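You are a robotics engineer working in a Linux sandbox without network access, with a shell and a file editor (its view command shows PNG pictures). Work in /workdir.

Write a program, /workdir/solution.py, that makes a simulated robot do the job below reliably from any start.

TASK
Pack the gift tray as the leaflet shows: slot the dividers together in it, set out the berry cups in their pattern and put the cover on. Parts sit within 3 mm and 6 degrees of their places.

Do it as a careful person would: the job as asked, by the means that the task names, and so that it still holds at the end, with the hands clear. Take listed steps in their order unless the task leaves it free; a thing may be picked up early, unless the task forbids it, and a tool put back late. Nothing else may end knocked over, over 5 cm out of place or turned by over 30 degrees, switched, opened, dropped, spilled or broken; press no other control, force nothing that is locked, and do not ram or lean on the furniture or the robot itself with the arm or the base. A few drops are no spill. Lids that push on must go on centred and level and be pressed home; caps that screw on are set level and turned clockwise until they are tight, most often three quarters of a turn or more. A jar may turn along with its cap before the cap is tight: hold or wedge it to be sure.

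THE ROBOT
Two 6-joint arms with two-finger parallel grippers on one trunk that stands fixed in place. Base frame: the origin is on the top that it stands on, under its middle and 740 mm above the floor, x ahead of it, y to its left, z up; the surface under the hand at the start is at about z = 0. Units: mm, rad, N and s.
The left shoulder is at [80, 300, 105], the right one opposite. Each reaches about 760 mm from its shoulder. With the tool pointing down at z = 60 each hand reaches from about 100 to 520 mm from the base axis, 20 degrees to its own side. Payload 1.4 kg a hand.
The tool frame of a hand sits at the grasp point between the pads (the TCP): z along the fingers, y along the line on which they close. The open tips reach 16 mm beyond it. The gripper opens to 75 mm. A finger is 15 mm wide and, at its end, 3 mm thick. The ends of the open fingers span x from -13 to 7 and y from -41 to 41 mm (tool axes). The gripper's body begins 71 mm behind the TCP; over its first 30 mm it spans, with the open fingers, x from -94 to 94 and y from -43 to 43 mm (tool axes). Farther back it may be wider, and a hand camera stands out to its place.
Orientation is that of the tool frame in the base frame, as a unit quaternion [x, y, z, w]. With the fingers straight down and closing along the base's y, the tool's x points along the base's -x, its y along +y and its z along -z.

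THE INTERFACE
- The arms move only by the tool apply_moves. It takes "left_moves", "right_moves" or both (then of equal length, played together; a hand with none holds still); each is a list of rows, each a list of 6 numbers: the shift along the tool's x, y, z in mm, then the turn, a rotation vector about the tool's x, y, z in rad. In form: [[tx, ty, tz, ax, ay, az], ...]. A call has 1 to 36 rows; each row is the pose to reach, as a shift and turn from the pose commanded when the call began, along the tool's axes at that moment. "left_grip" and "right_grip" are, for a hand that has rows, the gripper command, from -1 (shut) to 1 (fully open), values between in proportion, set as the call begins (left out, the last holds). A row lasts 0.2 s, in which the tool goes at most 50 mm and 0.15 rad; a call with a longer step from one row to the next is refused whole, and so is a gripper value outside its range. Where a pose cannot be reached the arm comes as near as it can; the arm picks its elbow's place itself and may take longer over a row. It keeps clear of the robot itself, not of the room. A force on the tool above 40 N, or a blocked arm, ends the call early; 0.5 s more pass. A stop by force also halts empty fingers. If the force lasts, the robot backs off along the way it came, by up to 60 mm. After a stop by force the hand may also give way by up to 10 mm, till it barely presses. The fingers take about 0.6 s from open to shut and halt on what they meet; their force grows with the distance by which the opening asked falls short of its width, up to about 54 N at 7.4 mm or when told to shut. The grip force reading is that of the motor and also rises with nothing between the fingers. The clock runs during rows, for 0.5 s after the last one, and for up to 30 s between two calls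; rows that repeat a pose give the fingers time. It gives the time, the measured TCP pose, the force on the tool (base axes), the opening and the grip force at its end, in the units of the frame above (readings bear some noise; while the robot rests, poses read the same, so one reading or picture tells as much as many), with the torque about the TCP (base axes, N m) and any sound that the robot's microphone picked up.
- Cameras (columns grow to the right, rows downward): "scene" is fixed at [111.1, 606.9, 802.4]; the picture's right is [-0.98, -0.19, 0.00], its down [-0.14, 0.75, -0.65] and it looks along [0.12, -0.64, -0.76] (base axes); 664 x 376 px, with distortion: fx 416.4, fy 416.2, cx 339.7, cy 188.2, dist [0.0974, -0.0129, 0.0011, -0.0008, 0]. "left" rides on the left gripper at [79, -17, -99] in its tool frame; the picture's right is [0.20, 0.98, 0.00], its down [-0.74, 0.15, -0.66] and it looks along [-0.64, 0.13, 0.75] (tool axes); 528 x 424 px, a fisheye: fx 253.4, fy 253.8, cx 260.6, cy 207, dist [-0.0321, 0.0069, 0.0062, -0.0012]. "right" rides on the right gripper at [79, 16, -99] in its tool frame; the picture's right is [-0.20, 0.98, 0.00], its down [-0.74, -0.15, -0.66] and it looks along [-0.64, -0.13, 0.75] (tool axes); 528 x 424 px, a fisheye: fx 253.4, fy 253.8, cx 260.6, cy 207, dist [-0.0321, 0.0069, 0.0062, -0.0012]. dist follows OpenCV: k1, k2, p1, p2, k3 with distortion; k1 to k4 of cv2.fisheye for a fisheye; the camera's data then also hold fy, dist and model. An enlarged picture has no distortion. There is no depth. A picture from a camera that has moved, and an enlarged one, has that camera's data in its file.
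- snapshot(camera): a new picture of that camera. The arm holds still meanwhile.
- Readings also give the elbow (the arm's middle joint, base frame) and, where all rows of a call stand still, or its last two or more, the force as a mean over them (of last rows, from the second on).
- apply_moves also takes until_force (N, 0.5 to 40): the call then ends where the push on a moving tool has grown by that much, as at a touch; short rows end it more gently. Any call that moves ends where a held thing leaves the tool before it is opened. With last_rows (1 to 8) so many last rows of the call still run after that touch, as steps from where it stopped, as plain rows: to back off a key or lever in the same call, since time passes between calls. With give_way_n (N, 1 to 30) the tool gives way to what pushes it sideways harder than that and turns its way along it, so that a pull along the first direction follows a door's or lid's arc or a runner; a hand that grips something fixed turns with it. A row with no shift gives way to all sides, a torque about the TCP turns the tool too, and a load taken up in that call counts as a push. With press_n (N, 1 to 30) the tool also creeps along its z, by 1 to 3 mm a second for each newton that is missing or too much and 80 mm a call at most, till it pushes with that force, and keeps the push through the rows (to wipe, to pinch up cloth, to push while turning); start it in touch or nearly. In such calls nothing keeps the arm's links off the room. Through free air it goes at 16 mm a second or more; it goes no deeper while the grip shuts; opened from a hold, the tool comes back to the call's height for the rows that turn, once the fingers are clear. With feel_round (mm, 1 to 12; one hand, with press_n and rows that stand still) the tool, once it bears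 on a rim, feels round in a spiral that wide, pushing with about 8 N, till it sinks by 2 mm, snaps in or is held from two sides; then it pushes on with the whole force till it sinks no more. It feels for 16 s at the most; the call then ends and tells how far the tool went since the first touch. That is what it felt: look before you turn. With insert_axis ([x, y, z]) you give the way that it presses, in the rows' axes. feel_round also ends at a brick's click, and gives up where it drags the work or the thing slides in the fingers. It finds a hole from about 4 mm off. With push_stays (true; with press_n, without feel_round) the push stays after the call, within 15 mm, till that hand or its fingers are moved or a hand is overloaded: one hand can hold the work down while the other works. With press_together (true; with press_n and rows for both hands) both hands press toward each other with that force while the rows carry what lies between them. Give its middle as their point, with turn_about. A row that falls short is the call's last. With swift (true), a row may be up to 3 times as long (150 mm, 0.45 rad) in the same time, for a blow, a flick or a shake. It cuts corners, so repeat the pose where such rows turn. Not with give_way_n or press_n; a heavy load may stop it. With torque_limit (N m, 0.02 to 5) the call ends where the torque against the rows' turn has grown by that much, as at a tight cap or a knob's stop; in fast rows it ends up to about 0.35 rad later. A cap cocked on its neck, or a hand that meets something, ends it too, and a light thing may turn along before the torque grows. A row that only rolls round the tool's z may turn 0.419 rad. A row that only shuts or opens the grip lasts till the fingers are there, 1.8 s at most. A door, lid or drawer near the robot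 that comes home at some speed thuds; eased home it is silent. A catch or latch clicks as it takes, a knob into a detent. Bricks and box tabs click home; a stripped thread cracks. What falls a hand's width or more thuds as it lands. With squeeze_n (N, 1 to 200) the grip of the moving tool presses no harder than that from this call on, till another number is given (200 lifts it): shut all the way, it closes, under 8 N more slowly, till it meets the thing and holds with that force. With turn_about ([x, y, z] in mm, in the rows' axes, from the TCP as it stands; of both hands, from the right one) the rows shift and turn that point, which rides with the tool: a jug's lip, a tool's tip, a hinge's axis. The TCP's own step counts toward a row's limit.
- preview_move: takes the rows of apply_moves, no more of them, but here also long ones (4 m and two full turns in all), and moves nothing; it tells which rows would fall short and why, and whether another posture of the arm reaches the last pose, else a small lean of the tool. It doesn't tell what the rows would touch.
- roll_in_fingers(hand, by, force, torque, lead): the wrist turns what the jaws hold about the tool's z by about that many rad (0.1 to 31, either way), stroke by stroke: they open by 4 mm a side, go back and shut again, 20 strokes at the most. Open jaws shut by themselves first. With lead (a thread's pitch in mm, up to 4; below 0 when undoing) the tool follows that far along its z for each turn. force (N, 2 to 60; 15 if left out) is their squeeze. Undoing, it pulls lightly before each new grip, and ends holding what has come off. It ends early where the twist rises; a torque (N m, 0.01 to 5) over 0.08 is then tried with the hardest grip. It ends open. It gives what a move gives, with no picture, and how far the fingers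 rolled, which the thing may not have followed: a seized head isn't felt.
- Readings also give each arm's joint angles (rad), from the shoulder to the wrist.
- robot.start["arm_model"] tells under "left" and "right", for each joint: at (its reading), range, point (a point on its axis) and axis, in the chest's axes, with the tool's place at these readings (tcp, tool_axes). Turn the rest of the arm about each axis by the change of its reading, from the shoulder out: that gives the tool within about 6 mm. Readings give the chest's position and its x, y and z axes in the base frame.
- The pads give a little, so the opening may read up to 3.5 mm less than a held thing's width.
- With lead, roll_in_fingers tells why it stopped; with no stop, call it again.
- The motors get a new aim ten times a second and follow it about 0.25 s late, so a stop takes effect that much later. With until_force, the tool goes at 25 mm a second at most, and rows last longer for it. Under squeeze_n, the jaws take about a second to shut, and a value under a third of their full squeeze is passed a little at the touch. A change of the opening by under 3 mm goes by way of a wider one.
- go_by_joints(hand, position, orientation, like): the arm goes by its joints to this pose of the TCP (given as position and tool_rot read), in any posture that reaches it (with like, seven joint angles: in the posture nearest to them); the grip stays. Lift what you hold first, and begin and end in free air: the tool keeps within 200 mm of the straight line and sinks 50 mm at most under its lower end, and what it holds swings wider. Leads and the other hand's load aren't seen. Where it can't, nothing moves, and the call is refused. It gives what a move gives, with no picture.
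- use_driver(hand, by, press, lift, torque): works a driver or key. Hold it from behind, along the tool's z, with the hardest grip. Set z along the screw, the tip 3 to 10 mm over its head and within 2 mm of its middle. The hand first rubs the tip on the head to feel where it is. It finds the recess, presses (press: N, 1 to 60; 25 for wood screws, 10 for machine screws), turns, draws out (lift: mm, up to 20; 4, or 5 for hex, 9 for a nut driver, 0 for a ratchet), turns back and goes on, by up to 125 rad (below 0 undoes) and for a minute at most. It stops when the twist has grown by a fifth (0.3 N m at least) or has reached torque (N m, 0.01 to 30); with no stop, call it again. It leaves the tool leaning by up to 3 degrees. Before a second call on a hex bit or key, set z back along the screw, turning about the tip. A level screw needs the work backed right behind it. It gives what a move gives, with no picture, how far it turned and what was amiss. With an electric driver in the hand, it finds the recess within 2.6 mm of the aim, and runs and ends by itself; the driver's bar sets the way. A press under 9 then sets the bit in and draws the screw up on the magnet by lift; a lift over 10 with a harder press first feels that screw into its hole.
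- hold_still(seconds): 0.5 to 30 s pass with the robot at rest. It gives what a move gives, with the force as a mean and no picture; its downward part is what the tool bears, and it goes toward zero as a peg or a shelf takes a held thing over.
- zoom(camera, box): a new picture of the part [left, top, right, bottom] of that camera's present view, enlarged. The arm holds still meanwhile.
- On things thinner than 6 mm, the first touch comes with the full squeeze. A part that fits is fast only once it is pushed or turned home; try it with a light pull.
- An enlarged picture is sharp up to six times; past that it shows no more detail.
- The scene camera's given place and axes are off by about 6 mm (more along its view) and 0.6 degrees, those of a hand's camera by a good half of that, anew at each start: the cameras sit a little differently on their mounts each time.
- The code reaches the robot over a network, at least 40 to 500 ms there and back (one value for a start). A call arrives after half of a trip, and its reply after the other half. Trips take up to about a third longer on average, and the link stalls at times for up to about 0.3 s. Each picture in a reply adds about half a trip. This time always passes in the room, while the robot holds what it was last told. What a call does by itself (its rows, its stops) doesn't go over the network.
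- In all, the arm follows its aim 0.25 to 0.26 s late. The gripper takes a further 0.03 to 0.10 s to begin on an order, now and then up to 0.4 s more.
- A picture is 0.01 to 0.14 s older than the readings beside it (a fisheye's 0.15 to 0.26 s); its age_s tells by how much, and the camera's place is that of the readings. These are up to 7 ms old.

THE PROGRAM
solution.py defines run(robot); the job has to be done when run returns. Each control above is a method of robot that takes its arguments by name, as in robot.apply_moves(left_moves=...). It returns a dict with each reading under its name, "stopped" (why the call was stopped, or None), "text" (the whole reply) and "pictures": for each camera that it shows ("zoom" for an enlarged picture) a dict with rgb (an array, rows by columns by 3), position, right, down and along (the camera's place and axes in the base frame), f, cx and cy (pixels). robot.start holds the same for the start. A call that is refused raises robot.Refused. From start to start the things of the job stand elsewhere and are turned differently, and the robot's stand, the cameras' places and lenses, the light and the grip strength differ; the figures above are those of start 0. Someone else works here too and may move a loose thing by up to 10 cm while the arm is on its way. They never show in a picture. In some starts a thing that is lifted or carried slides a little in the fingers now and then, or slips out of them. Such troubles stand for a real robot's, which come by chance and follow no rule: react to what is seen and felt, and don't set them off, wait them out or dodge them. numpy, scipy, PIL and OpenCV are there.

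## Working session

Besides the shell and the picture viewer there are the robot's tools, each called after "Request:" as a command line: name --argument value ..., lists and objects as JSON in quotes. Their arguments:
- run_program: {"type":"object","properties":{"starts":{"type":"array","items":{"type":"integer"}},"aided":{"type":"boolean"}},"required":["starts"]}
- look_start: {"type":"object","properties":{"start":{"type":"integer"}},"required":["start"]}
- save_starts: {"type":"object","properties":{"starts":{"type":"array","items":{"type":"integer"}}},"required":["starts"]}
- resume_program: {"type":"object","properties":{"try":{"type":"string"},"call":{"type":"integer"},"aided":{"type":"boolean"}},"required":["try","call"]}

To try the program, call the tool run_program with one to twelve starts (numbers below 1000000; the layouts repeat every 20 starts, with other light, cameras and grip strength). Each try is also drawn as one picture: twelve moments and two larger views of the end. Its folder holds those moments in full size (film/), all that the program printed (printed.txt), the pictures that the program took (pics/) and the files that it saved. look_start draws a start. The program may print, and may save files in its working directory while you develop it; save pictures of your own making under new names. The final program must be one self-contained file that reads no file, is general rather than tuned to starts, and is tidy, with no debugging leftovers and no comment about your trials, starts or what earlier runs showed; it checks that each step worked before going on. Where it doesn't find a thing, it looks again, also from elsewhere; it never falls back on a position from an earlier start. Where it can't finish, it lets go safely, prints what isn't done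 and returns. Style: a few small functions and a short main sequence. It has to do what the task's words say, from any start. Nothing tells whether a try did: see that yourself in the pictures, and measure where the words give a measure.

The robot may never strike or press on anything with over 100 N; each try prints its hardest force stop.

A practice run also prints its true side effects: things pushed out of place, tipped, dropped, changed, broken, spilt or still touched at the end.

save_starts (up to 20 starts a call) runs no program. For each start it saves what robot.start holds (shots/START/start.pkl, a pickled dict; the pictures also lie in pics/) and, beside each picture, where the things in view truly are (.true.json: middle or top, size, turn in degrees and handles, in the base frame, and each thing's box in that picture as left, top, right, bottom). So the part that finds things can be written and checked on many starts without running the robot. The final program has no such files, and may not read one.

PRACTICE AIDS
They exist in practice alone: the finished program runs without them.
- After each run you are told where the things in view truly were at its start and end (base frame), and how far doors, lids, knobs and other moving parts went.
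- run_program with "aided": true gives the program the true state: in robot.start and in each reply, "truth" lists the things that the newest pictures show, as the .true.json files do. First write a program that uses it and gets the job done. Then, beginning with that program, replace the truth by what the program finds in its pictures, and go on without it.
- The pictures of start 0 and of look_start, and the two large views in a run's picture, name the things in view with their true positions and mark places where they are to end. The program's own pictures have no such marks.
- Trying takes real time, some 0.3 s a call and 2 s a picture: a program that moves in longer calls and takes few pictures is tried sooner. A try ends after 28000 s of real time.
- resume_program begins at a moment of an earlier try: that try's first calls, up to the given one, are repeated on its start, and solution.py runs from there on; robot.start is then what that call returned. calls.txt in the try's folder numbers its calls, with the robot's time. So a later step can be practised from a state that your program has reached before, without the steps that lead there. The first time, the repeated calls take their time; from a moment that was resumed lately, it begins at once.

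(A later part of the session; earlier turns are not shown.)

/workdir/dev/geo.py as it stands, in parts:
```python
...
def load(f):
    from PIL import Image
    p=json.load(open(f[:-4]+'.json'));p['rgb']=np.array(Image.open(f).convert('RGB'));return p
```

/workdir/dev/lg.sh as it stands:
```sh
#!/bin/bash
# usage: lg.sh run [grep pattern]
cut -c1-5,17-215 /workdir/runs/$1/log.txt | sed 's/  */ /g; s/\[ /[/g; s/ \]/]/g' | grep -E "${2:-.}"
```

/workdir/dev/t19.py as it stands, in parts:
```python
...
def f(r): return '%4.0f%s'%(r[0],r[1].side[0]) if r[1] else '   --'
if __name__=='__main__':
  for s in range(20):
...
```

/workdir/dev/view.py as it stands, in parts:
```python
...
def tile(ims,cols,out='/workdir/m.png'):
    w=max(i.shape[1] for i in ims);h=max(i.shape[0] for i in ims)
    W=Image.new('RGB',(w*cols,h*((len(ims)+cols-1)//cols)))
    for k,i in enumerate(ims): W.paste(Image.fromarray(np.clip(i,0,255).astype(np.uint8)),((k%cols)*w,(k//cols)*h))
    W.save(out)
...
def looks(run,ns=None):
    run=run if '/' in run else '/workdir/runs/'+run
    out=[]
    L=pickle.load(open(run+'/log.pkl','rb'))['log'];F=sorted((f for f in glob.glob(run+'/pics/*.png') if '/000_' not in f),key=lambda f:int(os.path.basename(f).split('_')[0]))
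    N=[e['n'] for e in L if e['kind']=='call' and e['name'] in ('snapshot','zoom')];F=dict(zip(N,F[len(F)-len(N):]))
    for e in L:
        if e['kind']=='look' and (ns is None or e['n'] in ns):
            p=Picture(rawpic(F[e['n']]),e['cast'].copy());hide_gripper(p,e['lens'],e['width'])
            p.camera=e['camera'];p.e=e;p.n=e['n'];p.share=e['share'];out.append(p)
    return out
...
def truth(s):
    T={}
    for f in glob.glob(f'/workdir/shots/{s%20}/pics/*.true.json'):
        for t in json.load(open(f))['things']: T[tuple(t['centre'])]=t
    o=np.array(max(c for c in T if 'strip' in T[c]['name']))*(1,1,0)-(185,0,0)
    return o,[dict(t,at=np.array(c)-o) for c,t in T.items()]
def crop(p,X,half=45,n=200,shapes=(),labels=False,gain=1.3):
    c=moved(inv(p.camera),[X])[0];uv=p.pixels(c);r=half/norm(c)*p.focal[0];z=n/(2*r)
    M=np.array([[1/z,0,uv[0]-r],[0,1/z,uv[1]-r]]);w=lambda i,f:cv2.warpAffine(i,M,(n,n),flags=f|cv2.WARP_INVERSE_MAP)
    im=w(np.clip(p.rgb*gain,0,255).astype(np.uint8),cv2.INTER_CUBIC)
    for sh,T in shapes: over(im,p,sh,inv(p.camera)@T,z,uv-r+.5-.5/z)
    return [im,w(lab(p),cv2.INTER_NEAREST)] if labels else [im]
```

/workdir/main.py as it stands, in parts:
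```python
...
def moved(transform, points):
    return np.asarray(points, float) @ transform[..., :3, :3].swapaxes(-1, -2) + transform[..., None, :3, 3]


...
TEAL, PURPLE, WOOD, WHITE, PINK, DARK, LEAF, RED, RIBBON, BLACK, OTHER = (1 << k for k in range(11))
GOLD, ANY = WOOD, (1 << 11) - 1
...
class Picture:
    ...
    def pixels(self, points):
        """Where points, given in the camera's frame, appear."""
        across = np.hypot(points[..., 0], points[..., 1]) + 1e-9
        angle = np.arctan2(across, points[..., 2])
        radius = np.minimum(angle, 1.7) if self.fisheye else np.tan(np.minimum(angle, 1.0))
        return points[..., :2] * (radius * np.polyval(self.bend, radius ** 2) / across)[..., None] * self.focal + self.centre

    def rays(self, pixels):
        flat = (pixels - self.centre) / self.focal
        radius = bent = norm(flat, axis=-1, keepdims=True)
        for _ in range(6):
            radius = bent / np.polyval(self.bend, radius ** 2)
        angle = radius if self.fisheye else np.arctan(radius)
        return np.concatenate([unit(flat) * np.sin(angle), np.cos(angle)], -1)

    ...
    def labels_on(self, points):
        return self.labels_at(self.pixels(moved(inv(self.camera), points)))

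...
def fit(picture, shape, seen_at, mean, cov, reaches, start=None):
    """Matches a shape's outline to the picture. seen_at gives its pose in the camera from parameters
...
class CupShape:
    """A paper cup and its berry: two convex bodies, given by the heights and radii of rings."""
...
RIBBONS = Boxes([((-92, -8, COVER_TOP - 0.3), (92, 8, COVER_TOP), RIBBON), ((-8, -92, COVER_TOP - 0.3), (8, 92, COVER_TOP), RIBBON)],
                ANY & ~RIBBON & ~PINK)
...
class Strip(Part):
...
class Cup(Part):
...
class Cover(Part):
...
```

```bash
cd /workdir/dev && ./lg.sh 016_start1 | grep -v ' look ' | cut -c1-190 | sed -n '1,125p'
```

```text
[28 measure cover True share 0.80 [115.76 206.38 12.84 -0.1 0.23 90.26] est-true [-0.17 0.55 0.84] tilt 0 yaw -90.0
[28 found [('cover', [116, 206], 0), ('dark c', [-155, -140], 0), ('white ', [37, -334], 0), ('white ', [97, -409], 0), ('white ', [169, -363], 0), ('white ', [-141, -334], 0), ('pink c', [-
[28 PICK gold divider [-75. 255. 12. 0. 0. 90.] 2 goals
[32 measure gold divider True share 0.82 [-76.97 254.78 12.27 2.91 3.02 89.77] est-true [-1.04 -0.21 0.24] tilt 0 yaw -90.0
[32 measure cover True share 0.85 [115.07 206.02 12.44 0.22 -0.21 90.49] est-true [-0.93 -0.19 0.44] tilt 0 yaw -90.0
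[34 measure gold divider True share 0.75 [-74.95 254.11 12.19 0.01 0.14 89.83] est-true [0.07 -0.87 0.19] tilt 0 yaw -90.0
[41 inhand None share 0.91 w 1.3 [9.54 -0.01 -30.65 -0.13 -0.53 -0.04] place [-74.82 255.02 47.45 0.44 -0.57 89.82] est-true [0.16 -0.14 1.45] tilt 0 yaw -90.0
[41 PUT gold divider 2 left tilt 0
[48 inhand None share 0.94 w 1.3 [8.61 0.03 -30.9 -0.08 0.56 0.07] place [26.13 0.56 46.87 0.9 1.09 -90.05] est-true [0.16 1.25 0.87] tilt 1 yaw 90.0
[51 inhand None share 0.98 w 1.3 [9.49 0.03 -30.58 -0.09 -0.4 -0.04] place [28. -0.97 48.38 -0.8 -0.5 -90.18] est-true [0.05 0.24 1.38] tilt 1 yaw 90.0
[53 inhand None share 0.67 w 1.3 [9.23 -0.08 -30.71 -0.25 -0.04 -0.02] place [28.22 1.28 17.9 0.19 0.46 -90.02] est-true [-0.73 0.18 0.9] tilt 0 yaw 90.0
[56 measure gold divider True share 0.76 [28.44 0.83 17.02 -0.27 0.23 -89.89] est-true [0.52 -0.17 0.02] tilt 0 yaw 90.0
[56 DONE gold divider [0.92 0.36]
[56 PICK gold divider [-30. 255. 12. 0. 0. 90.] 2 goals
[59 measure gold divider True share 0.84 [-32.11 255.64 12.17 2.55 2.54 89.85] est-true [-1.32 0.64 0.15] tilt 0 yaw -90.0
[59 measure cover True share 0.76 [114.9 206.78 11.79 0.09 -0.32 90.41] est-true [-1.21 0.58 -0.21] tilt 0 yaw -90.0
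[61 measure gold divider True share 0.77 [-30.54 255.51 12.11 0.19 0.25 89.99] est-true [-0.47 0.52 0.11] tilt 0 yaw -90.0
[61 measure cover True share 0.90 [115.28 206.7 11.68 0.2 -0.33 90.42] est-true [-0.78 0.45 -0.32] tilt 0 yaw -90.0
[67 inhand None share 0.93 w 1.1 [8.13 -0.07 -30.71 -0.12 0.15 -0.] place [-29.8 256.06 47.04 -0.11 0.48 89.98] est-true [-0.75 0.15 0.04] tilt 0 yaw -90.0
[67 PUT gold divider 2 left tilt 0
[71 inhand None share 0.98 w 1.1 [8.09 -0.01 -30.48 -0.09 0.2 0.02] place [-28.08 0.88 48.81 -0.11 0.05 -89.77] est-true [-0.05 -0.11 0.81] tilt 1 yaw 90.0
[73 inhand None share 0.76 w 1.6 [6.93 -0.07 -30.41 -0.21 1.78 -0.07] place [-28.53 1.56 21.1 1.73 1.05 -90.03] est-true [-0.64 1.13 1.09] tilt 2 yaw 90.0
[77 inhand None share 0.84 w 1.6 [7.21 -0.01 -30.48 -0.14 2.45 -0.04] place [-28.71 -0.16 49.33 0.51 0.58 -90.] est-true [0.3 -0.33 1.33] tilt 1 yaw 90.0
[79 inhand None share 0.73 w 1.6 [7.25 -0.07 -30.64 -0.2 2.31 -0.01] place [-29.13 0.25 17.57 0.28 0.24 -90.22] est-true [-0.14 0.17 0.57] tilt 0 yaw 90.0
[82 measure gold divider True share 0.79 [-28.97 0.93 16.98 -0.3 0.21 -90.08] est-true [0.1 0.95 -0.02] tilt 0 yaw 90.0
[82 DONE gold divider [1.01 0.35]
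[82 PICK white divider [140. 0. 12. 0. 0. 90.] 2 goals
[85 measure white divider True share 0.74 [142.14 0.46 12.12 2.58 -2.42 -89.95] est-true [1.36 0.43 0.09] tilt 0 yaw -90.0
[87 measure white divider True share 0.81 [140.52 -0.29 12.05 0.13 0.01 -90.1] est-true [0.5 -0.31 0.05] tilt 0 yaw -90.0
[92 inhand None share 0.85 w 1.3 [6.98 -0.08 -30.32 -0.22 0.07 -0.01] place [139.21 0.35 44.91 -0.31 0.51 -90.12] est-true [0.34 0.32 0.91] tilt 1 yaw -90.0
[92 PUT white divider 2 left tilt 0
[96 inhand None share 0.87 w 1.3 [6.92 -0.11 -29.99 -0.33 0.16 -0.02] place [-1.23 28.9 48.3 0.05 0.29 -0.04] est-true [-0.16 -0.11 1.3] tilt 0 yaw 0.0
[98 inhand None share 0.59 w 1.3 [9.01 -0.15 -29.9 -0.41 0.04 0.03] place [0.88 28.67 18.51 -0.1 0.3 -0.02] est-true [1.95 -0.31 1.51] tilt 0 yaw 0.0
[101 measure white divider True share 0.72 [3.72 28.89 17.05 -0.58 0.05 0.05] est-true [4.73 0.03 0.05] tilt 0 yaw 0.0
[101 PICK white divider [4. 29. 17. -1. 0. 0.] 2 goals
[104 measure white divider True share 0.75 [1.71 31.03 17.37 4.34 -0.05 -0.05] est-true [2.7 0.97 0.33] tilt 0 yaw 0.0
[104 measure cover True share 0.82 [114.22 203.95 13.25 -0.22 -0.04 90.25] est-true [-1.91 -1.96 1.25] tilt 0 yaw -90.0
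[106 measure white divider True share 0.73 [3.4 28.98 17.32 -0.26 0.09 0.06] est-true [4.42 0.04 0.32] tilt 0 yaw 0.0
[106 measure cover True share 0.84 [113.19 202.81 13.08 -0.37 -0.11 89.89] est-true [-3.04 -3.06 1.08] tilt 0 yaw -90.0
[112 inhand None share 0.89 w 1.5 [3.9 -0.04 -29.3 -0.19 0.14 -0.] place [-0.97 28.74 52.37 -0.62 0.5 0.03] est-true [0.16 -1.11 1.37] tilt 1 yaw 0.0
[112 PUT white divider 2 left tilt 1
[119 inhand None share 0.89 w 1.5 [3.59 -0.07 -29.45 -0.24 0.87 0.08] place [-0.36 29.92 48.63 0.03 0.75 0.42] est-true [-0.18 -1.09 1.63] tilt 0 yaw 0.0
[123 inhand None share 0.89 w 1.5 [3.47 -0.06 -29.48 -0.23 1.22 0.14] place [-0.44 29.17 48.15 0.08 0.53 0.08] est-true [-0.31 -0.85 1.15] tilt 1 yaw 0.0
[125 inhand None share 0.65 w 1.5 [7.36 -0.06 -29.18 -0.32 1.61 0.11] place [3.43 28.24 18.55 -0.09 0.73 0.24] est-true [4.61 -0.74 1.55] tilt 0 yaw 0.0
[131 measure tray True share 0.83 [-0.74 0.33 0.01 -0.01 -0.01 0.21] est-true [0.26 -0.66 -0.49] tilt 0 yaw -90.0
[131 inhand None share 0.88 w 1.5 [3.58 -0.09 -29.04 -0.32 1.14 0.03] place [-4.39 29.22 48.15 0.02 -0.37 0.12] est-true [0.52 -1.78 2.15] tilt 1 yaw 0.0
[137 inhand None share 0.88 w 1.5 [3.54 -0.12 -29.08 -0.36 1.07 0.01] place [-2.24 29.38 47.1 0.04 0.23 0.09] est-true [0.81 -1.62 2.1] tilt 0 yaw 0.0
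[143 inhand None share 0.88 w 1.5 [3.61 -0.12 -29.02 -0.37 0.83 -0.02] place [-1.97 29.42 48.12 0.03 -0. 0.07] est-true [0.03 -1.59 2.12] tilt 0 yaw 0.0
[146 inhand None share 0.88 w 1.5 [3.53 -0.12 -29.08 -0.36 0.99 -0.01] place [-1.77 29.52 48.01 0.09 0.3 0.28] est-true [0.3 -1.5 2.01] tilt 0 yaw 0.0
[148 inhand None share 0.58 w 1.5 [6.09 -0.12 -28.96 -0.4 0.76 0.04] place [0.57 28.84 18.76 -0.17 0.15 0.23] est-true [3.6 -1.11 1.76] tilt 0 yaw 0.0
[151 measure white divider True share 0.69 [1.12 29.19 17.04 -0.5 0.1 0.36] est-true [4.14 -0.68 0.04] tilt 0 yaw 0.0
[151 PICK white divider [1. 29. 17. -1. 0. 0.] 2 goals
[154 measure white divider True share 0.72 [0.08 31.32 17.35 4.4 -0. 0.21] est-true [3.08 0.25 0.31] tilt 0 yaw 0.0
[154 measure cover True share 0.82 [113.71 202.49 13.86 -0.25 -0.06 90.21] est-true [-2.45 -3.42 1.86] tilt 0 yaw -90.0
[156 measure white divider True share 0.72 [2.79 29.13 17.28 -0.16 0.17 0.31] est-true [5.83 -0.83 0.28] tilt 0 yaw 0.0
[156 measure cover True share 0.86 [112.94 201.15 13.99 -0.48 -0.13 89.98] est-true [-3.36 -4.68 1.99] tilt 0 yaw -90.0
[162 inhand None share 0.89 w 1.5 [4.11 -0.07 -29. -0.27 0.02 -0.03] place [-2.39 29. 51.73 -0.5 0.31 0.34] est-true [0.69 -1.88 1.73] tilt 1 yaw 0.0
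[162 PUT white divider 2 left tilt 0
[169 inhand None share 0.89 w 1.5 [4.09 -0.09 -28.8 -0.35 -0.04 0.01] place [-1.77 29.3 49.06 -0.09 -0.03 0.42] est-true [0.23 -1.68 2.06] tilt 0 yaw 0.0
[171 inhand None share 0.62 w 1.5 [3.45 -0.09 -28.53 -0.41 1.18 -0.07] place [-2.3 28.76 20.99 -0.03 1.17 0.36] est-true [0.98 -2.24 1.98] tilt 2 yaw 0.0
[177 inhand None share 0.88 w 1.5 [3.24 -0.1 -28.81 -0.38 1.84 -0.03] place [-1.76 29.57 48.18 0. 0.75 0.56] est-true [0.43 -2.43 1.18] tilt 1 yaw 0.0
[179 measure tray True share 0.80 [-1.35 0.67 0.01 -0.01 -0.01 0.49] est-true [0.64 -2.33 -0.49] tilt 0 yaw -90.0
[179 inhand None share 0.55 w 1.5 [5.06 -0.08 -28.74 -0.39 1.95 -0.02] place [-0.36 29.13 18.56 -0.08 0.42 0.58] est-true [2.75 -2.85 1.56] tilt 0 yaw 0.0
[182 measure white divider True share 0.69 [0.41 29.46 17.04 -0.48 0.04 0.6] est-true [3.42 -2.43 0.04] tilt 0 yaw 0.0
[182 PICK white divider [0. 29. 17. -0. 0. 1.] 2 goals
[185 measure white divider True share 0.69 [-1.14 31.72 17.34 4.32 -0.01 0.55] est-true [1.86 -1.33 0.3] tilt 0 yaw 0.0
[185 measure cover True share 0.80 [112.61 200.66 14.37 -0.18 0.01 90.28] est-true [-3.48 -5.24 2.37] tilt 0 yaw -90.0
[187 measure white divider True share 0.64 [-0.24 29.52 17.27 -0.14 0.1 0.59] est-true [2.79 -2.45 0.27] tilt 0 yaw 0.0
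[187 measure cover True share 0.85 [112.08 198.91 14.59 -0.49 -0.02 89.99] est-true [-4.17 -6.86 2.58] tilt 0 yaw -90.0
[192 inhand None share 0.87 w 1.5 [7.45 -0.05 -29.16 -0.29 0.14 -0.03] place [-0.65 28.6 52.77 -0.41 0.34 0.58] est-true [0.43 -2.3 1.77] tilt 1 yaw 0.0
[192 PUT white divider 2 left tilt 0
[198 inhand None share 0.87 w 1.5 [6.64 -0.07 -29.24 -0.35 0.95 0.1] place [-2.13 30.02 49.36 -0.04 0.66 0.86] est-true [-0.97 -2.97 1.36] tilt 1 yaw 1.0
[200 inhand None share 0.58 w 1.5 [8.93 -0.1 -29.19 -0.42 1.23 0.11] place [-1.17 29.37 19.68 -0.27 0.58 0.79] est-true [1.97 -2.57 1.68] tilt 1 yaw 0.0
[203 measure white divider True share 0.72 [-0.34 29.53 17.03 -0.44 0.06 0.53] est-true [2.68 -2.37 0.03] tilt 0 yaw 0.0
[203 DONE white divider [1.45 0.44]
[203 PICK white divider [185. 0. 12. 0. 0. 90.] 2 goals
[206 measure white divider True share 0.81 [183.93 -1.69 12.22 3.04 2.89 89.8] est-true [-0.14 -1.72 0.19] tilt 0 yaw -90.0
[208 measure white divider True share 0.77 [185.4 -2.83 12.22 0.19 0.05 90.02] est-true [0.44 -2.85 0.22] tilt 0 yaw -90.0
[220 inhand None share 0.91 w 1.6 [6.59 -0.06 -28.9 -0.25 0.41 -0.01] place [184.71 -2.89 44.96 0.17 0.42 90.14] est-true [0.8 -2.85 0.96] tilt 0 yaw -90.0
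[220 PUT white divider 2 left tilt 1
[224 inhand None share 0.85 w 1.6 [6.55 -0.08 -28.62 -0.34 0.38 0.04] place [-2.15 -28.59 48.29 -0.02 0.08 0.65] est-true [-0.13 -2.58 1.29] tilt 0 yaw -179.0
[229 inhand None share 0.85 w 1.6 [6.54 -0.09 -28.52 -0.37 0.26 0.03] place [-1.66 -27.6 48.41 0.06 -0.07 0.59] est-true [0.32 -2.62 1.41] tilt 0 yaw -180.0
[231 inhand None share 0.01 w 1.6 [8.55 -0.1 -28.47 -0.4 0.12 0.05] place [-0.46 -27.33 18.17 -0.03 0.12 0.61] est-true [2.57 -2.33 1.17] tilt 0 yaw -180.0
[234 measure white divider True share 0.61 [-0.33 -27.18 17.05 -0.45 0.03 0.57] est-true [2.68 -2.07 0.05] tilt 0 yaw -180.0
[234 DONE white divider [1.05 0.45]
[234 PICK dark cup [-155. -140. -0. -0. 0. 0.] 24 goals
[237 measure dark cup True share 0.52 score 0.64 [-154.72 -141.92 -0.04 -0. -0. -45.] est-true [0.28 -2.92 -0.04] tilt 0 yaw -34.0
[237 measure pink cup True share 0.29 score 0.90 [-150.99 -77.47 -0.01 -0. -0. 0.] est-true [1.01 -2.47 -0.01] tilt 0 yaw 8.0
[237 measure pink cup True share 0.74 score 0.41 [-69.89 -274.14 12.01 0. 0. 0.] est-true [0.11 -0.14 0.01] tilt 0 yaw 14.0
[239 measure dark cup True share 0.60 score 0.61 [-155.15 -141.69 -0.03 0. 0. -45.] est-true [-0.15 -2.69 -0.03] tilt 0 yaw -34.0
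[239 measure pink cup True share 0.48 score 0.95 [-151.55 -77.26 -0.02 0. 0. 0.] est-true [0.45 -2.26 -0.02] tilt 0 yaw 8.0
[246 inhand None share 0.61 w 35.1 [0.81 0.05 -41.72 0.09 -0.12 0.01] place [-154.1 -142.24 50.78 0.03 -0. -45.18] est-true [-0.11 -3.25 -0.22] tilt 0 yaw -34.0
[246 PUT dark cup 24 left tilt 0
[251 inhand None share 0.00 w 35.1 [0.81 0.05 -41.72 0.09 -0.12 0.01] place [-2.87 0.38 67.86 -0.21 0.16 -44.45] est-true [1.23 -2.56 -0.14] tilt 0 yaw -33.0
[254 inhand None share 0.00 w 35.1 [0.81 0.05 -41.72 0.09 -0.12 0.01] place [-2.21 0.99 68.1 -0.01 0.09 -44.77] est-true [0.83 -3.02 0.1] tilt 0 yaw -33.0
[260 inhand None share 0.00 w 35.1 [0.81 0.05 -41.72 0.09 -0.12 0.01] place [-3.03 1.14 21.85 -0.01 0.14 -44.69] est-true [1.03 -2.88 -1.15] tilt 0 yaw -33.0
[265 inhand None share 0.03 w 35.1 [0.81 0.05 -41.72 0.09 -0.12 0.01] place [-1.6 1.68 22.34 0.04 -0.04 -44.64] est-true [0.37 -3.33 -0.66] tilt 0 yaw -33.0
[267 measure tray True share 0.84 [-1.91 1.12 0.02 -0.01 -0.01 0.31] est-true [0.09 -2.88 -0.48] tilt 0 yaw -90.0
[267 inhand None share 0.00 w 35.1 [0.81 0.05 -41.72 0.09 -0.12 0.01] place [-2.56 2.19 16.27 0.06 0.02 -44.65] est-true [0.44 -2.84 -0.73] tilt 0 yaw -33.0
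[270 measure dark cup False share 0.49 score 0.52 [-1.92 1.11 17.02 -0. -0.01 -44.73] est-true [1.08 -3.89 0.02] tilt 0 yaw -33.0
[274 found [('cover', [112, 199], 0), ('dark c', [1, 1], 0), ('white ', [37, -334], 0), ('white ', [97, -409], 0), ('white ', [169, -363], 0), ('white ', [-141, -334], 0), ('pink c', [-152, 
[274 PICK dark cup [1. 1. 17. 0. -0. 0.] 24 goals
[277 measure dark cup False share 0.30 score 0.50 [0.9 1.51 16.99 -0. 0. -134.97] est-true [3.91 -3.49 -0.01] tilt 0 yaw -33.0
[277 FAILED something has been moved
[281 found [('cover', [112, 199], 0), ('dark c', [0, 1], 0), ('white ', [37, -334], 0), ('white ', [97, -409], 0), ('white ', [169, -363], 0), ('white ', [-141, -334], 0), ('pink c', [-152, 
[281 PICK dark cup [0. 1. 17. -0. -0. 0.] 24 goals
[284 measure dark cup False share 0.16 score 0.37 [0.43 1.09 16.98 -0. -0. 45.07] est-true [3.43 -3.91 -0.02] tilt 0 yaw -33.0
[284 measure cover False share 0.17 [112.08 198.91 14.59 -0.49 -0.02 89.99] est-true [-4.17 -6.86 2.58] tilt 0 yaw -90.0
[284 FAILED something has been moved
[288 measure cover True share 0.89 [114.09 203.28 12.82 0.31 0.24 90.56] est-true [-1.64 -2.76 0.82] tilt 0 yaw -90.0
[288 found [('cover', [114, 203], 0), 'dark cup LOST', ('white ', [37, -334], 0), ('white ', [97, -409], 0), ('white ', [169, -363], 0), ('white ', [-141, -334], 0), ('pink c', [-152, -77], 
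[292 found [('cover', [114, 203], 0), ('dark c', [-3, 2], 0), ('white ', [37, -334], 0), ('white ', [97, -409], 0), ('white ', [169, -363], 0), ('white ', [-141, -334], 0), ('pink c', [-152,
[292 DONE dark cup (np.float64(1.2871718284511346), np.float64(0.004484153058756419))
[292 PICK white cup [-141. -334. 0. -0. -0. -0.] 24 goals
[296 measure white cup True share 0.60 score 0.84 [-140.81 -335.5 -0.01 -0. 0.01 165.] est-true [0.19 -1.5 -0.01] tilt 0 yaw -96.0
[296 measure pink cup True share 0.85 score 0.87 [-69.99 -275.13 12.02 0. 0.01 0.] est-true [0.01 -1.13 0.02] tilt 0 yaw 14.0
[298 measure white cup True share 0.59 score 0.92 [-140.76 -335.22 -0.08 0. 0. 165.] est-true [0.24 -1.22 -0.08] tilt 0 yaw -96.0
[298 measure pink cup True share 0.72 score 0.89 [-69.75 -275. 11.97 0.01 0.01 0.] est-true [0.25 -1. -0.03] tilt 0 yaw 14.0
[306 inhand None share 0.57 w 35.4 [6.28 0.16 -40.85 -0.04 -10.93 -0.03] place [-141.17 -333.89 47.71 1.35 -0.86 164.97] est-true [0.2 -1.2 -0.3] tilt 0 yaw -96.0
[306 PUT white cup 24 left tilt 10
[314 inhand None share 0.71 w 35.4 [6.68 0.47 -41.63 -0.25 -11.34 -0.07] place [-1.65 59.61 67.57 -0.12 -0.76 45.6] est-true [0.03 -2.47 -0.43] tilt 1 yaw 144.0
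[316 inhand None share 0.77 w 35.4 [6.75 0.45 -41.92 -0.44 -11.22 -0.08] place [-3.52 58.65 67.29 -0.15 0.01 45.45] est-true [-0.54 -1.29 -0.71] tilt 1 yaw 144.0
[321 inhand None share 0.77 w 35.4 [6.7 0.39 -41.83 -0.54 -11.36 -0.1] place [-2.73 58.98 67.85 0. -0.28 45.46] est-true [0.16 -2.07 -1.15] tilt 1 yaw 144.0
[327 inhand None share 0.19 w 35.4 [6.88 0.21 -41.21 -0.69 -12.12 -0.12] place [-3.96 58.89 22.3 0.25 -0.59 45.48] est-true [-0.15 -2.31 -0.7] tilt 2 yaw 144.0
[331 inhand None share 0.52 w 35.4 [9.26 0.19 -38.57 -0.73 -19.61 -0.15] place [-0.57 60.87 24.32 2.89 -7.06 45.23] est-true [-0.85 -2.41 1.11] tilt 2 yaw 144.0
```

View /workdir/runs/016_start1/film.png

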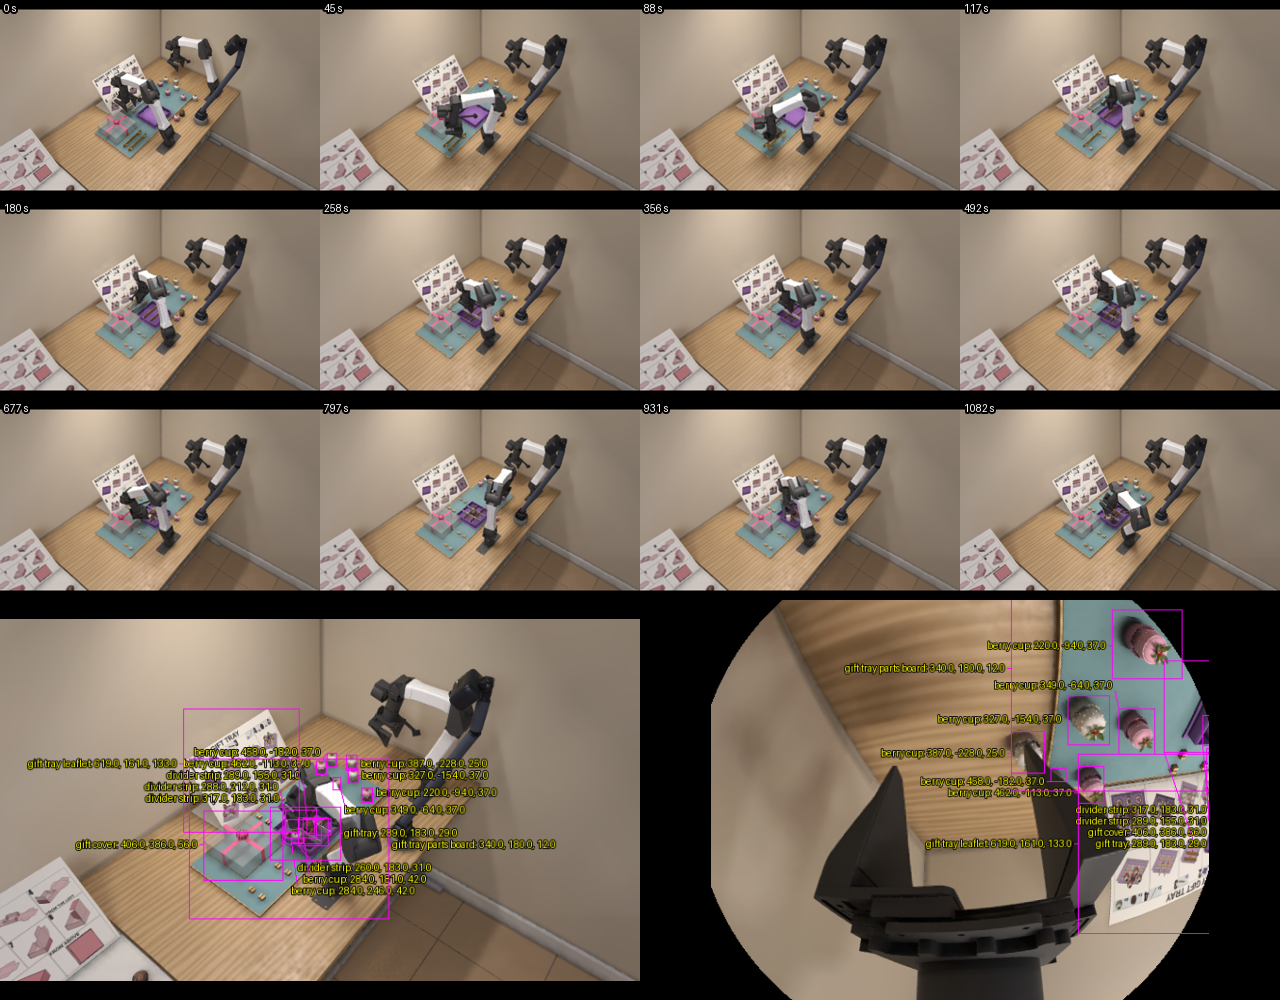

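```bash
cd /workdir/dev && ./lg.sh 016_start1 | grep -v ' look ' | cut -c1-170 | sed -n '126,175p'; cat > vw.py <<'E'
# python vw.py run n1 n2 ... : crops around the measured/held part with overlay + labels
from view import *
def part_of(e):
    n=e['name']
    if 'cup' in n: return Cup(n,CupShape(dict(d=DARK,w=WHITE,p=PINK)[n[0]]),e['place'])
    if 'div' in n: return Strip(n,GOLD|DARK if 'gold' in n else WHITE,e['place'])
    if 'cover' in n: return Cover(n,RIBBONS,e['place'])
if __name__=='__main__':
    run=sys.argv[1];ns=[int(a) for a in sys.argv[2:]]
    L=pickle.load(open('/workdir/runs/'+run+'/log.pkl','rb'))['log'];P={p.n:p for p in looks(run,ns)};ims=[]
    for n in ns:
        e=next(e for e in L if e['kind'] in('hand','measure') and e['n']==n and e['name']!='tray');s=part_of(e)
        c=isinstance(s,Cup)
        a=crop(P[n],moved(s.place,[(0,0,25 if c else 20)])[0],50 if c else 110,260,[(s.shape,s.place)],True)
        cv2.putText(a[0],str(n),(3,14),0,.5,(255,255,0));ims+=a
    tile(ims,4 if len(ns)<5 else 6)
E
python vw.py 016_start1 237 239 246 251 260 267 270 306 314 327 331 298
```

```text
[337 inhand None share 0.55 w 35.4 [9.3 0.13 -38.46 -0.78 -19.4 -0.14] place [-4.33 57.66 25.06 -0.22 0.44 45.44] est-true [-0.19 -2.18 1.06] tilt 10 yaw 144.0
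[343 inhand None share 0.55 w 35.4 [8.98 -0.08 -38.2 -0.93 -19.32 -0.14] place [-4.7 57.48 25.31 -0.21 0.5 45.6] est-true [-0.54 -2.36 1.31] tilt 10 yaw 144.0
[345 inhand None share 0.56 w 35.4 [8.99 -0.05 -38.17 -0.96 -19.31 -0.15] place [-4.5 57.53 24.73 -0.32 0.38 45.64] est-true [-0.41 -2.28 1.73] tilt 10 yaw 145.0
[351 inhand None share 0.73 w 35.4 [8.25 -0.26 -38.16 -0.98 -18.38 -0.1] place [-2.03 58.46 68.46 -0.41 0.8 45.59] est-true [-0.78 -2.25 2.45] tilt 9 yaw 144.0
[357 inhand None share 0.64 w 35.4 [8.45 -0.31 -37.86 -1. -18.99 -0.08] place [-3.95 59.45 24.36 0.4 -0.28 45.72] est-true [0. -2.75 2.36] tilt 9 yaw 145.0
[363 inhand None share 0.61 w 35.4 [8.29 -0.31 -37.76 -0.97 -18.83 -0.05] place [-5.08 59.32 24.74 0.28 0.4 45.47] est-true [0.12 -2.73 2.74] tilt 9 yaw 144.0
[369 inhand None share 0.68 w 35.4 [8.54 -0.31 -37.53 -1.01 -19.53 -0.04] place [-4.88 59.49 24.76 0.48 -0.18 45.54] est-true [0.13 -2.73 2.76] tilt 9 yaw 145.0
[375 inhand None share 0.67 w 35.4 [8.61 -0.39 -37.47 -1.06 -19.64 -0.05] place [-5.25 59.32 25.36 0.35 0.13 45.42] est-true [-0.14 -2.8 2.36] tilt 10 yaw 144.0
[377 inhand None share 0.64 w 35.4 [8.88 -0.35 -37.62 -1.07 -19.9 -0.06] place [-5.11 59.41 24.71 0.45 -0.09 45.49] est-true [-0.08 -2.78 1.71] tilt 10 yaw 144.0
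[383 inhand None share 0.70 w 35.4 [8.56 -0.4 -37.43 -1.13 -19.91 -0.05] place [-3.04 59.2 67.22 0.14 -0.01 45.57] est-true [-0.02 -2.86 2.22] tilt 10 yaw 145.0
[389 inhand None share 0.65 w 35.4 [8.79 -0.46 -37.4 -1.07 -20.06 -0.03] place [-3.19 59.02 26.53 0.24 0. 45.83] est-true [-0.15 -2.08 2.53] tilt 10 yaw 145.0
[395 inhand None share 0.67 w 35.4 [8.79 -0.42 -37.28 -1.01 -20.23 -0.01] place [-4.11 58.91 26.63 0.19 0.03 45.64] est-true [-0.07 -3.16 2.63] tilt 10 yaw 145.0
[401 inhand None share 0.67 w 35.4 [8.7 -0.36 -37.26 -0.9 -20.1 -0.01] place [-4.47 58.86 26.73 0.19 0.22 45.51] est-true [-0.35 -3.18 2.73] tilt 10 yaw 145.0
[407 inhand None share 0.67 w 35.4 [8.77 -0.28 -37.22 -0.78 -20.3 -0.] place [-4.58 58.98 26.74 0.36 0.11 45.48] est-true [-0.47 -2.14 2.73] tilt 10 yaw 145.0
[409 inhand None share 0.64 w 35.4 [8.83 -0.17 -36.83 -0.8 -20.93 -0.] place [-4.36 58.81 26.95 0.24 -0.47 45.58] est-true [-0.5 -2.37 2.94] tilt 10 yaw 145.0
[413 inhand None share 0.76 w 35.4 [9.17 -0.07 -36.88 -0.76 -21.38 -0.01] place [-0.96 59.44 67.36 0.34 -0.72 45.38] est-true [-0.19 -2.81 3.36] tilt 10 yaw 145.0
[419 inhand None share 0.73 w 35.4 [8.97 -0.04 -36.87 -0.76 -21.21 0.] place [-1.87 58.93 68.35 -0.22 0.02 45.82] est-true [-0.9 -1.98 3.35] tilt 11 yaw 145.0
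[425 inhand None share 0.64 w 35.4 [8.73 -0.1 -36.84 -0.72 -20.87 0.02] place [-4.05 58.8 28.79 -0.18 0.68 45.81] est-true [-0.82 -3.02 2.79] tilt 11 yaw 145.0
[431 inhand None share 0.58 w 35.4 [9.25 -0.1 -36.69 -0.73 -21.71 0.02] place [-3.87 59.19 28.31 0.34 -0.36 46.04] est-true [0.05 -2. 3.31] tilt 11 yaw 145.0
[437 inhand None share 0.58 w 35.4 [9.03 -0.09 -36.59 -0.73 -21.63 0.02] place [-4.68 58.99 28.58 0.16 -0.04 45.7] est-true [-0.67 -3.08 2.58] tilt 11 yaw 145.0
[443 inhand None share 0.58 w 35.4 [8.95 -0.11 -36.54 -0.68 -21.53 0.04] place [-5.02 58.87 28.68 0.17 0.18 45.66] est-true [0.08 -2.16 2.68] tilt 11 yaw 145.0
[445 inhand None share 0.59 w 35.3 [9.03 -0.11 -36.32 -0.68 -21.97 0.05] place [-4.88 58.99 28.68 0.31 -0.33 45.67] est-true [0.04 -2.19 3.68] tilt 11 yaw 145.0
[446 FAILED the white cup does not go home
[446 PUT white cup 36 left tilt 21
[454 inhand None share 0.58 w 35.3 [10.47 -0.15 -36.81 -0.61 -23.29 0.08] place [-78.76 -178.99 59.32 2.57 -0.91 179.82] est-true [-0.04 -2.24 1.31] tilt 12 yaw -81.0
[460 inhand None share 0.65 w 35.3 [11.26 0.17 -36.65 -0.45 -24.54 0.08] place [-77.43 -180.17 62.27 2.35 0.18 179.97] est-true [0.22 -2.12 1.26] tilt 13 yaw -80.0
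[466 inhand None share 0.59 w 35.3 [11.44 0.25 -36.71 -0.31 -24.78 0.1] place [-75.94 -179.18 62.61 -0.7 -0.01 -179.93] est-true [0.25 -2.18 1.61] tilt 14 yaw -80.0
[472 inhand None share 0.65 w 35.3 [11.71 0.29 -36.51 -0.22 -25.36 0.11] place [-75.52 -178.41 62.59 -1.04 0.4 -179.96] est-true [-0.23 -2.52 1.59] tilt 15 yaw -80.0
[476 inhand None share 0.67 w 35.3 [12.05 0.13 -36.8 -0.07 -24.59 0.15] place [-76.57 -179.59 16.56 -0.89 0.05 179.98] est-true [-0.82 -2.58 1.56] tilt 14 yaw -80.0
[482 inhand None share 0.56 w 35.3 [12.21 0.51 -36.5 0.14 -25.54 0.17] place [-75.08 -179.71 17.69 -1.38 -0.34 -179.93] est-true [-0.7 -2.62 1.68] tilt 14 yaw -80.0
[484 inhand None share 0.56 w 35.3 [13.69 0.12 -37.14 0.18 -26.02 0.21] place [-72.9 -178.55 14.56 0.7 -0.33 -179.61] est-true [-1.09 -1.46 0.56] tilt 10 yaw -80.0
[487 measure white cup True share 0.80 score 0.95 [-67.79 -179.97 11.97 0. 0. 180.] est-true [-0.79 -2.97 -0.03] tilt 0 yaw -79.0
[487 PICK white cup [-68. -180. 12. 0. 0. 180.] 24 goals
[491 measure white cup True share 0.49 score 0.85 [-67.74 -179.62 11.94 -0. -0.01 30.] est-true [-0.75 -2.62 -0.06] tilt 0 yaw -79.0
[491 measure white cup True share 0.40 score 0.84 [36.84 -335.61 11.96 0. 0. -0.] est-true [-0.16 -1.61 -0.04] tilt 0 yaw 92.0
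[491 measure pink cup True share 0.66 score 0.95 [-151.87 -76.9 -0.03 0. 0. 0.] est-true [0.13 -1.9 -0.03] tilt 0 yaw 8.0
[491 measure pink cup True share 0.88 score 0.93 [-70.31 -275.1 11.94 0. 0.01 0.] est-true [-0.3 -1.1 -0.06] tilt 0 yaw 14.0
[491 measure pink cup True share 0.75 score 0.83 [58.28 -245.56 11.91 0.01 -0.01 0.] est-true [-0.73 -1.57 -0.09] tilt 0 yaw -64.0
[493 measure white cup True share 0.46 score 0.86 [-67.29 -178.91 11.87 0. -0.01 30.] est-true [-0.29 -1.91 -0.13] tilt 0 yaw -79.0
[493 measure white cup True share 0.26 score 0.72 [32.91 -332.7 11.95 0. 0. -0.] est-true [-4.09 1.3 -0.05] tilt 0 yaw 92.0
[493 measure pink cup True share 0.58 score 0.90 [-152.16 -76.55 -0.03 -0. 0. 0.] est-true [-0.15 -1.55 -0.03] tilt 0 yaw 8.0
[493 measure pink cup True share 0.80 score 0.93 [-70.02 -275.2 11.82 -0.01 0. 0.] est-true [-0.02 -1.2 -0.18] tilt 0 yaw 14.0
[493 measure pink cup True share 0.78 score 0.80 [58.73 -245.67 11.83 0.01 -0.01 0.] est-true [-0.27 -1.67 -0.17] tilt 0 yaw -64.0
[505 inhand None share 0.43 w 35.4 [-2.01 -0.04 -38.97 -0.01 9.22 -0.01] place [-69.54 -178.62 60.6 -1.9 9.1 30.06] est-true [2.02 -0.82 0.28] tilt 0 yaw -79.0
[505 PUT white cup 24 left tilt 1
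[507 inhand None share 0.61 w 35.4 [1.37 0.67 -46.21 0.26 5.25 0.06] place [2.46 55.33 63.05 -1.13 -4.13 -44.77] est-true [4.02 -5.56 -5.01] tilt 10 yaw -154.0
[510 inhand None share 0.76 w 35.4 [1.14 0.69 -45.62 0.12 4.56 0.07] place [-3.17 59.11 68.99 -0.42 -0.86 -44.48] est-true [3.56 -4.58 -5.01] tilt 6 yaw -154.0
[516 inhand None share 0.76 w 35.4 [1.1 0.63 -45.41 0.04 4.27 0.06] place [-3.68 58.76 67.92 -0.19 -0.16 -44.61] est-true [3.29 -4.14 -5.08] tilt 5 yaw -154.0
[519 inhand None share 0.74 w 35.4 [1.06 0.59 -45.31 -0. 4.25 0.05] place [-3.03 58.78 68. -0.15 0.03 -44.51] est-true [3.01 -4.17 -5.] tilt 4 yaw -153.0
[525 inhand None share 0.03 w 35.4 [17.33 0.77 -40.39 0.12 -27.76 0.1] place [6.91 49.1 26.17 -12.36 -29.7 -43.29] est-true [4.67 -5.73 -2.49] tilt 4 yaw -153.0
```

View /workdir/m.png

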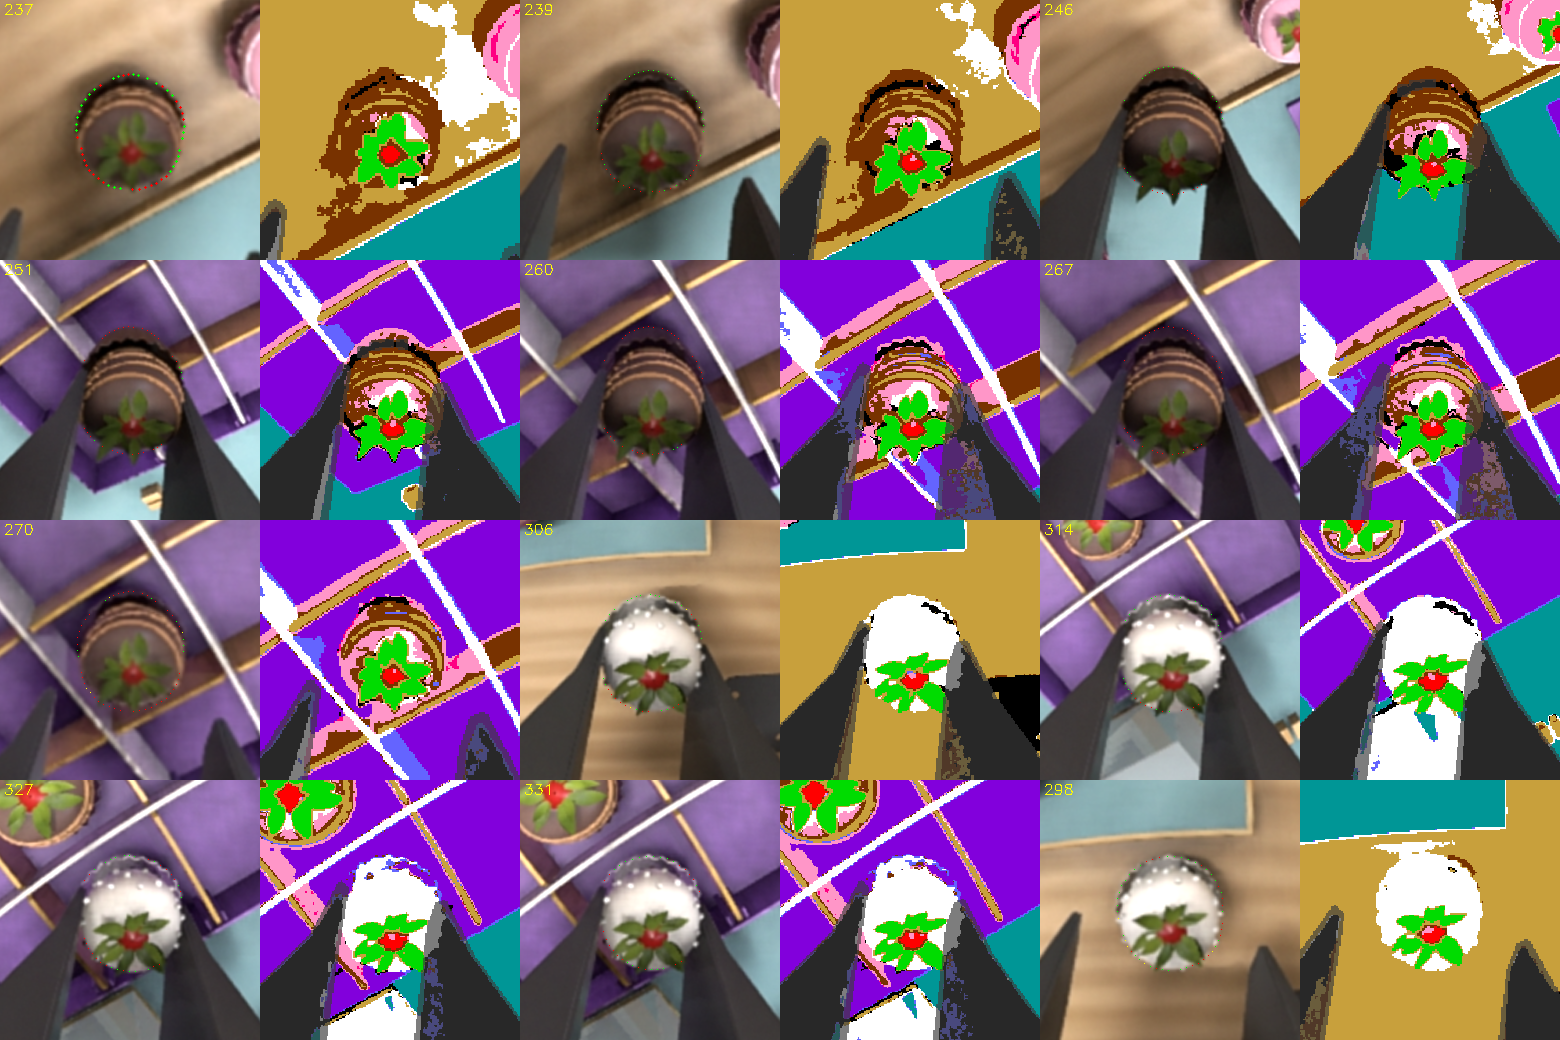

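```bash
cd /workdir
cd dev && cat > t23.py <<'E'
from view import *
def stem(p,X):
    c=moved(inv(p.camera),[X])[0];uv=p.pixels(c);s=p.focal[0]/norm(c)
    v,u=np.nonzero((p.labels&(LEAF|RED)>0)&(p.hidden==0));px=np.c_[u,v];red=p.labels[v,u]==RED
    near=norm(px-uv,axis=1)<18*s
    if (near&~red).sum()<60*s*s: return None
    m=px[near].mean(0)
    for r in (9,6):
        k=red&(norm(px-m,axis=1)<r*s)
        if k.sum()<8*s*s: return None
        m=px[k].mean(0)
    return m,s,k.sum()/s/s,(near&~red).sum()/s/s,px[near].mean(0)
R=[];ims=[]
for run,s in (('013_start1',1),('011_start3',3),('012_start23',23),('011_start8',8),('015_start1',1),('016_start1',1)):
    o,T=truth(s)
    for p in looks(run):
        if p.n>100 or p.share<.4: continue
        for t in T:
            if 'cup' in t['name'] and t['tilt']<5:
                b=t['at']-(0,0,25);X=b+(0,0,48)
                if norm(X-p.camera[:3,3])<330 and p.labels_on([X])[0]:
                    r=stem(p,X)
                    if r is None: R.append((run,tuple(b),np.nan,0,0,0,0,0,0,0,0));ims+=crop(p,X,30,110,labels=True);continue
                    ray=p.camera[:3,:3]@p.rays(r[0]);e=p.camera[:3,3];hit=e+ray*(X[2]-e[2])/ray[2]
                    ray2=p.camera[:3,:3]@p.rays(r[4]);hit2=e+ray2*(X[2]-e[2])/ray2[2]
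                    R.append((run,tuple(b),*(hit-X)[:2],*(ray[:2]/ray[2]),r[1],r[2],r[3],*(hit2-X)[:2]))
A=np.array([r[2:] for r in R],float);print(len(A),np.isnan(A[:,0]).sum());A=A[~np.isnan(A[:,0])]
for cols in ([0,1],[7,8]):
  for lo,hi in ((0,.7),(.7,1.1),(1.1,1.6),(1.6,4)):
    B=A[(norm(A[:,2:4],axis=1)>=lo)&(norm(A[:,2:4],axis=1)<hi)]
    dh=-(B[:,cols]*B[:,2:4]).sum()/(B[:,2:4]**2).sum();res=B[:,cols]+dh*B[:,2:4]
    print(cols,lo,hi,len(B),'h',48+dh,'rms',res.std(0),'max',abs(res).max(),'red area',np.percentile(B[:,5],[0,10,50,100]),'leaf',np.percentile(B[:,6],[0,10,50,100]))
if ims: tile(ims[:72],12)
E
python t23.py
```

```text
174 81
[0, 1] 0 0.7 50 h 49.20984882837759 rms [0.51 0.57] max 1.357666221120761 red area [ 8.56 15.79 20.68 33.95] leaf [ 60.55  80.56 151.88 266.1 ]
[0, 1] 0.7 1.1 26 h 48.47861344161948 rms [0.53 0.72] max 1.5206181179518423 red area [ 8.56  9.44 14.41 20.97] leaf [ 66.67  70.94 104.87 222.97]
[0, 1] 1.1 1.6 9 h 47.049665869589916 rms [0.58 0.43] max 1.5036682421768106 red area [ 9.67  9.8  11.3  14.87] leaf [ 72.59  76.16  80.02 119.85]
[0, 1] 1.6 4 8 h 46.55464208358254 rms [0.92 0.96] max 2.3161737643087594 red area [ 8.19  8.2   8.84 11.91] leaf [62.08 64.6  74.79 82.09]
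[7, 8] 0 0.7 50 h 50.010364786649504 rms [1.33 1.34] max 3.622776699027915 red area [ 8.56 15.79 20.68 33.95] leaf [ 60.55  80.56 151.88 266.1 ]
[7, 8] 0.7 1.1 26 h 51.59972094800203 rms [1.82 1.67] max 4.597867561945777 red area [ 8.56  9.44 14.41 20.97] leaf [ 66.67  70.94 104.87 222.97]
[7, 8] 1.1 1.6 9 h 51.196560830994706 rms [0.91 1.94] max 5.884453963487846 red area [ 9.67  9.8  11.3  14.87] leaf [ 72.59  76.16  80.02 119.85]
[7, 8] 1.6 4 8 h 51.6045849795656 rms [1.65 0.32] max 2.7351246015934167 red area [ 8.19  8.2   8.84 11.91] leaf [62.08 64.6  74.79 82.09]
```

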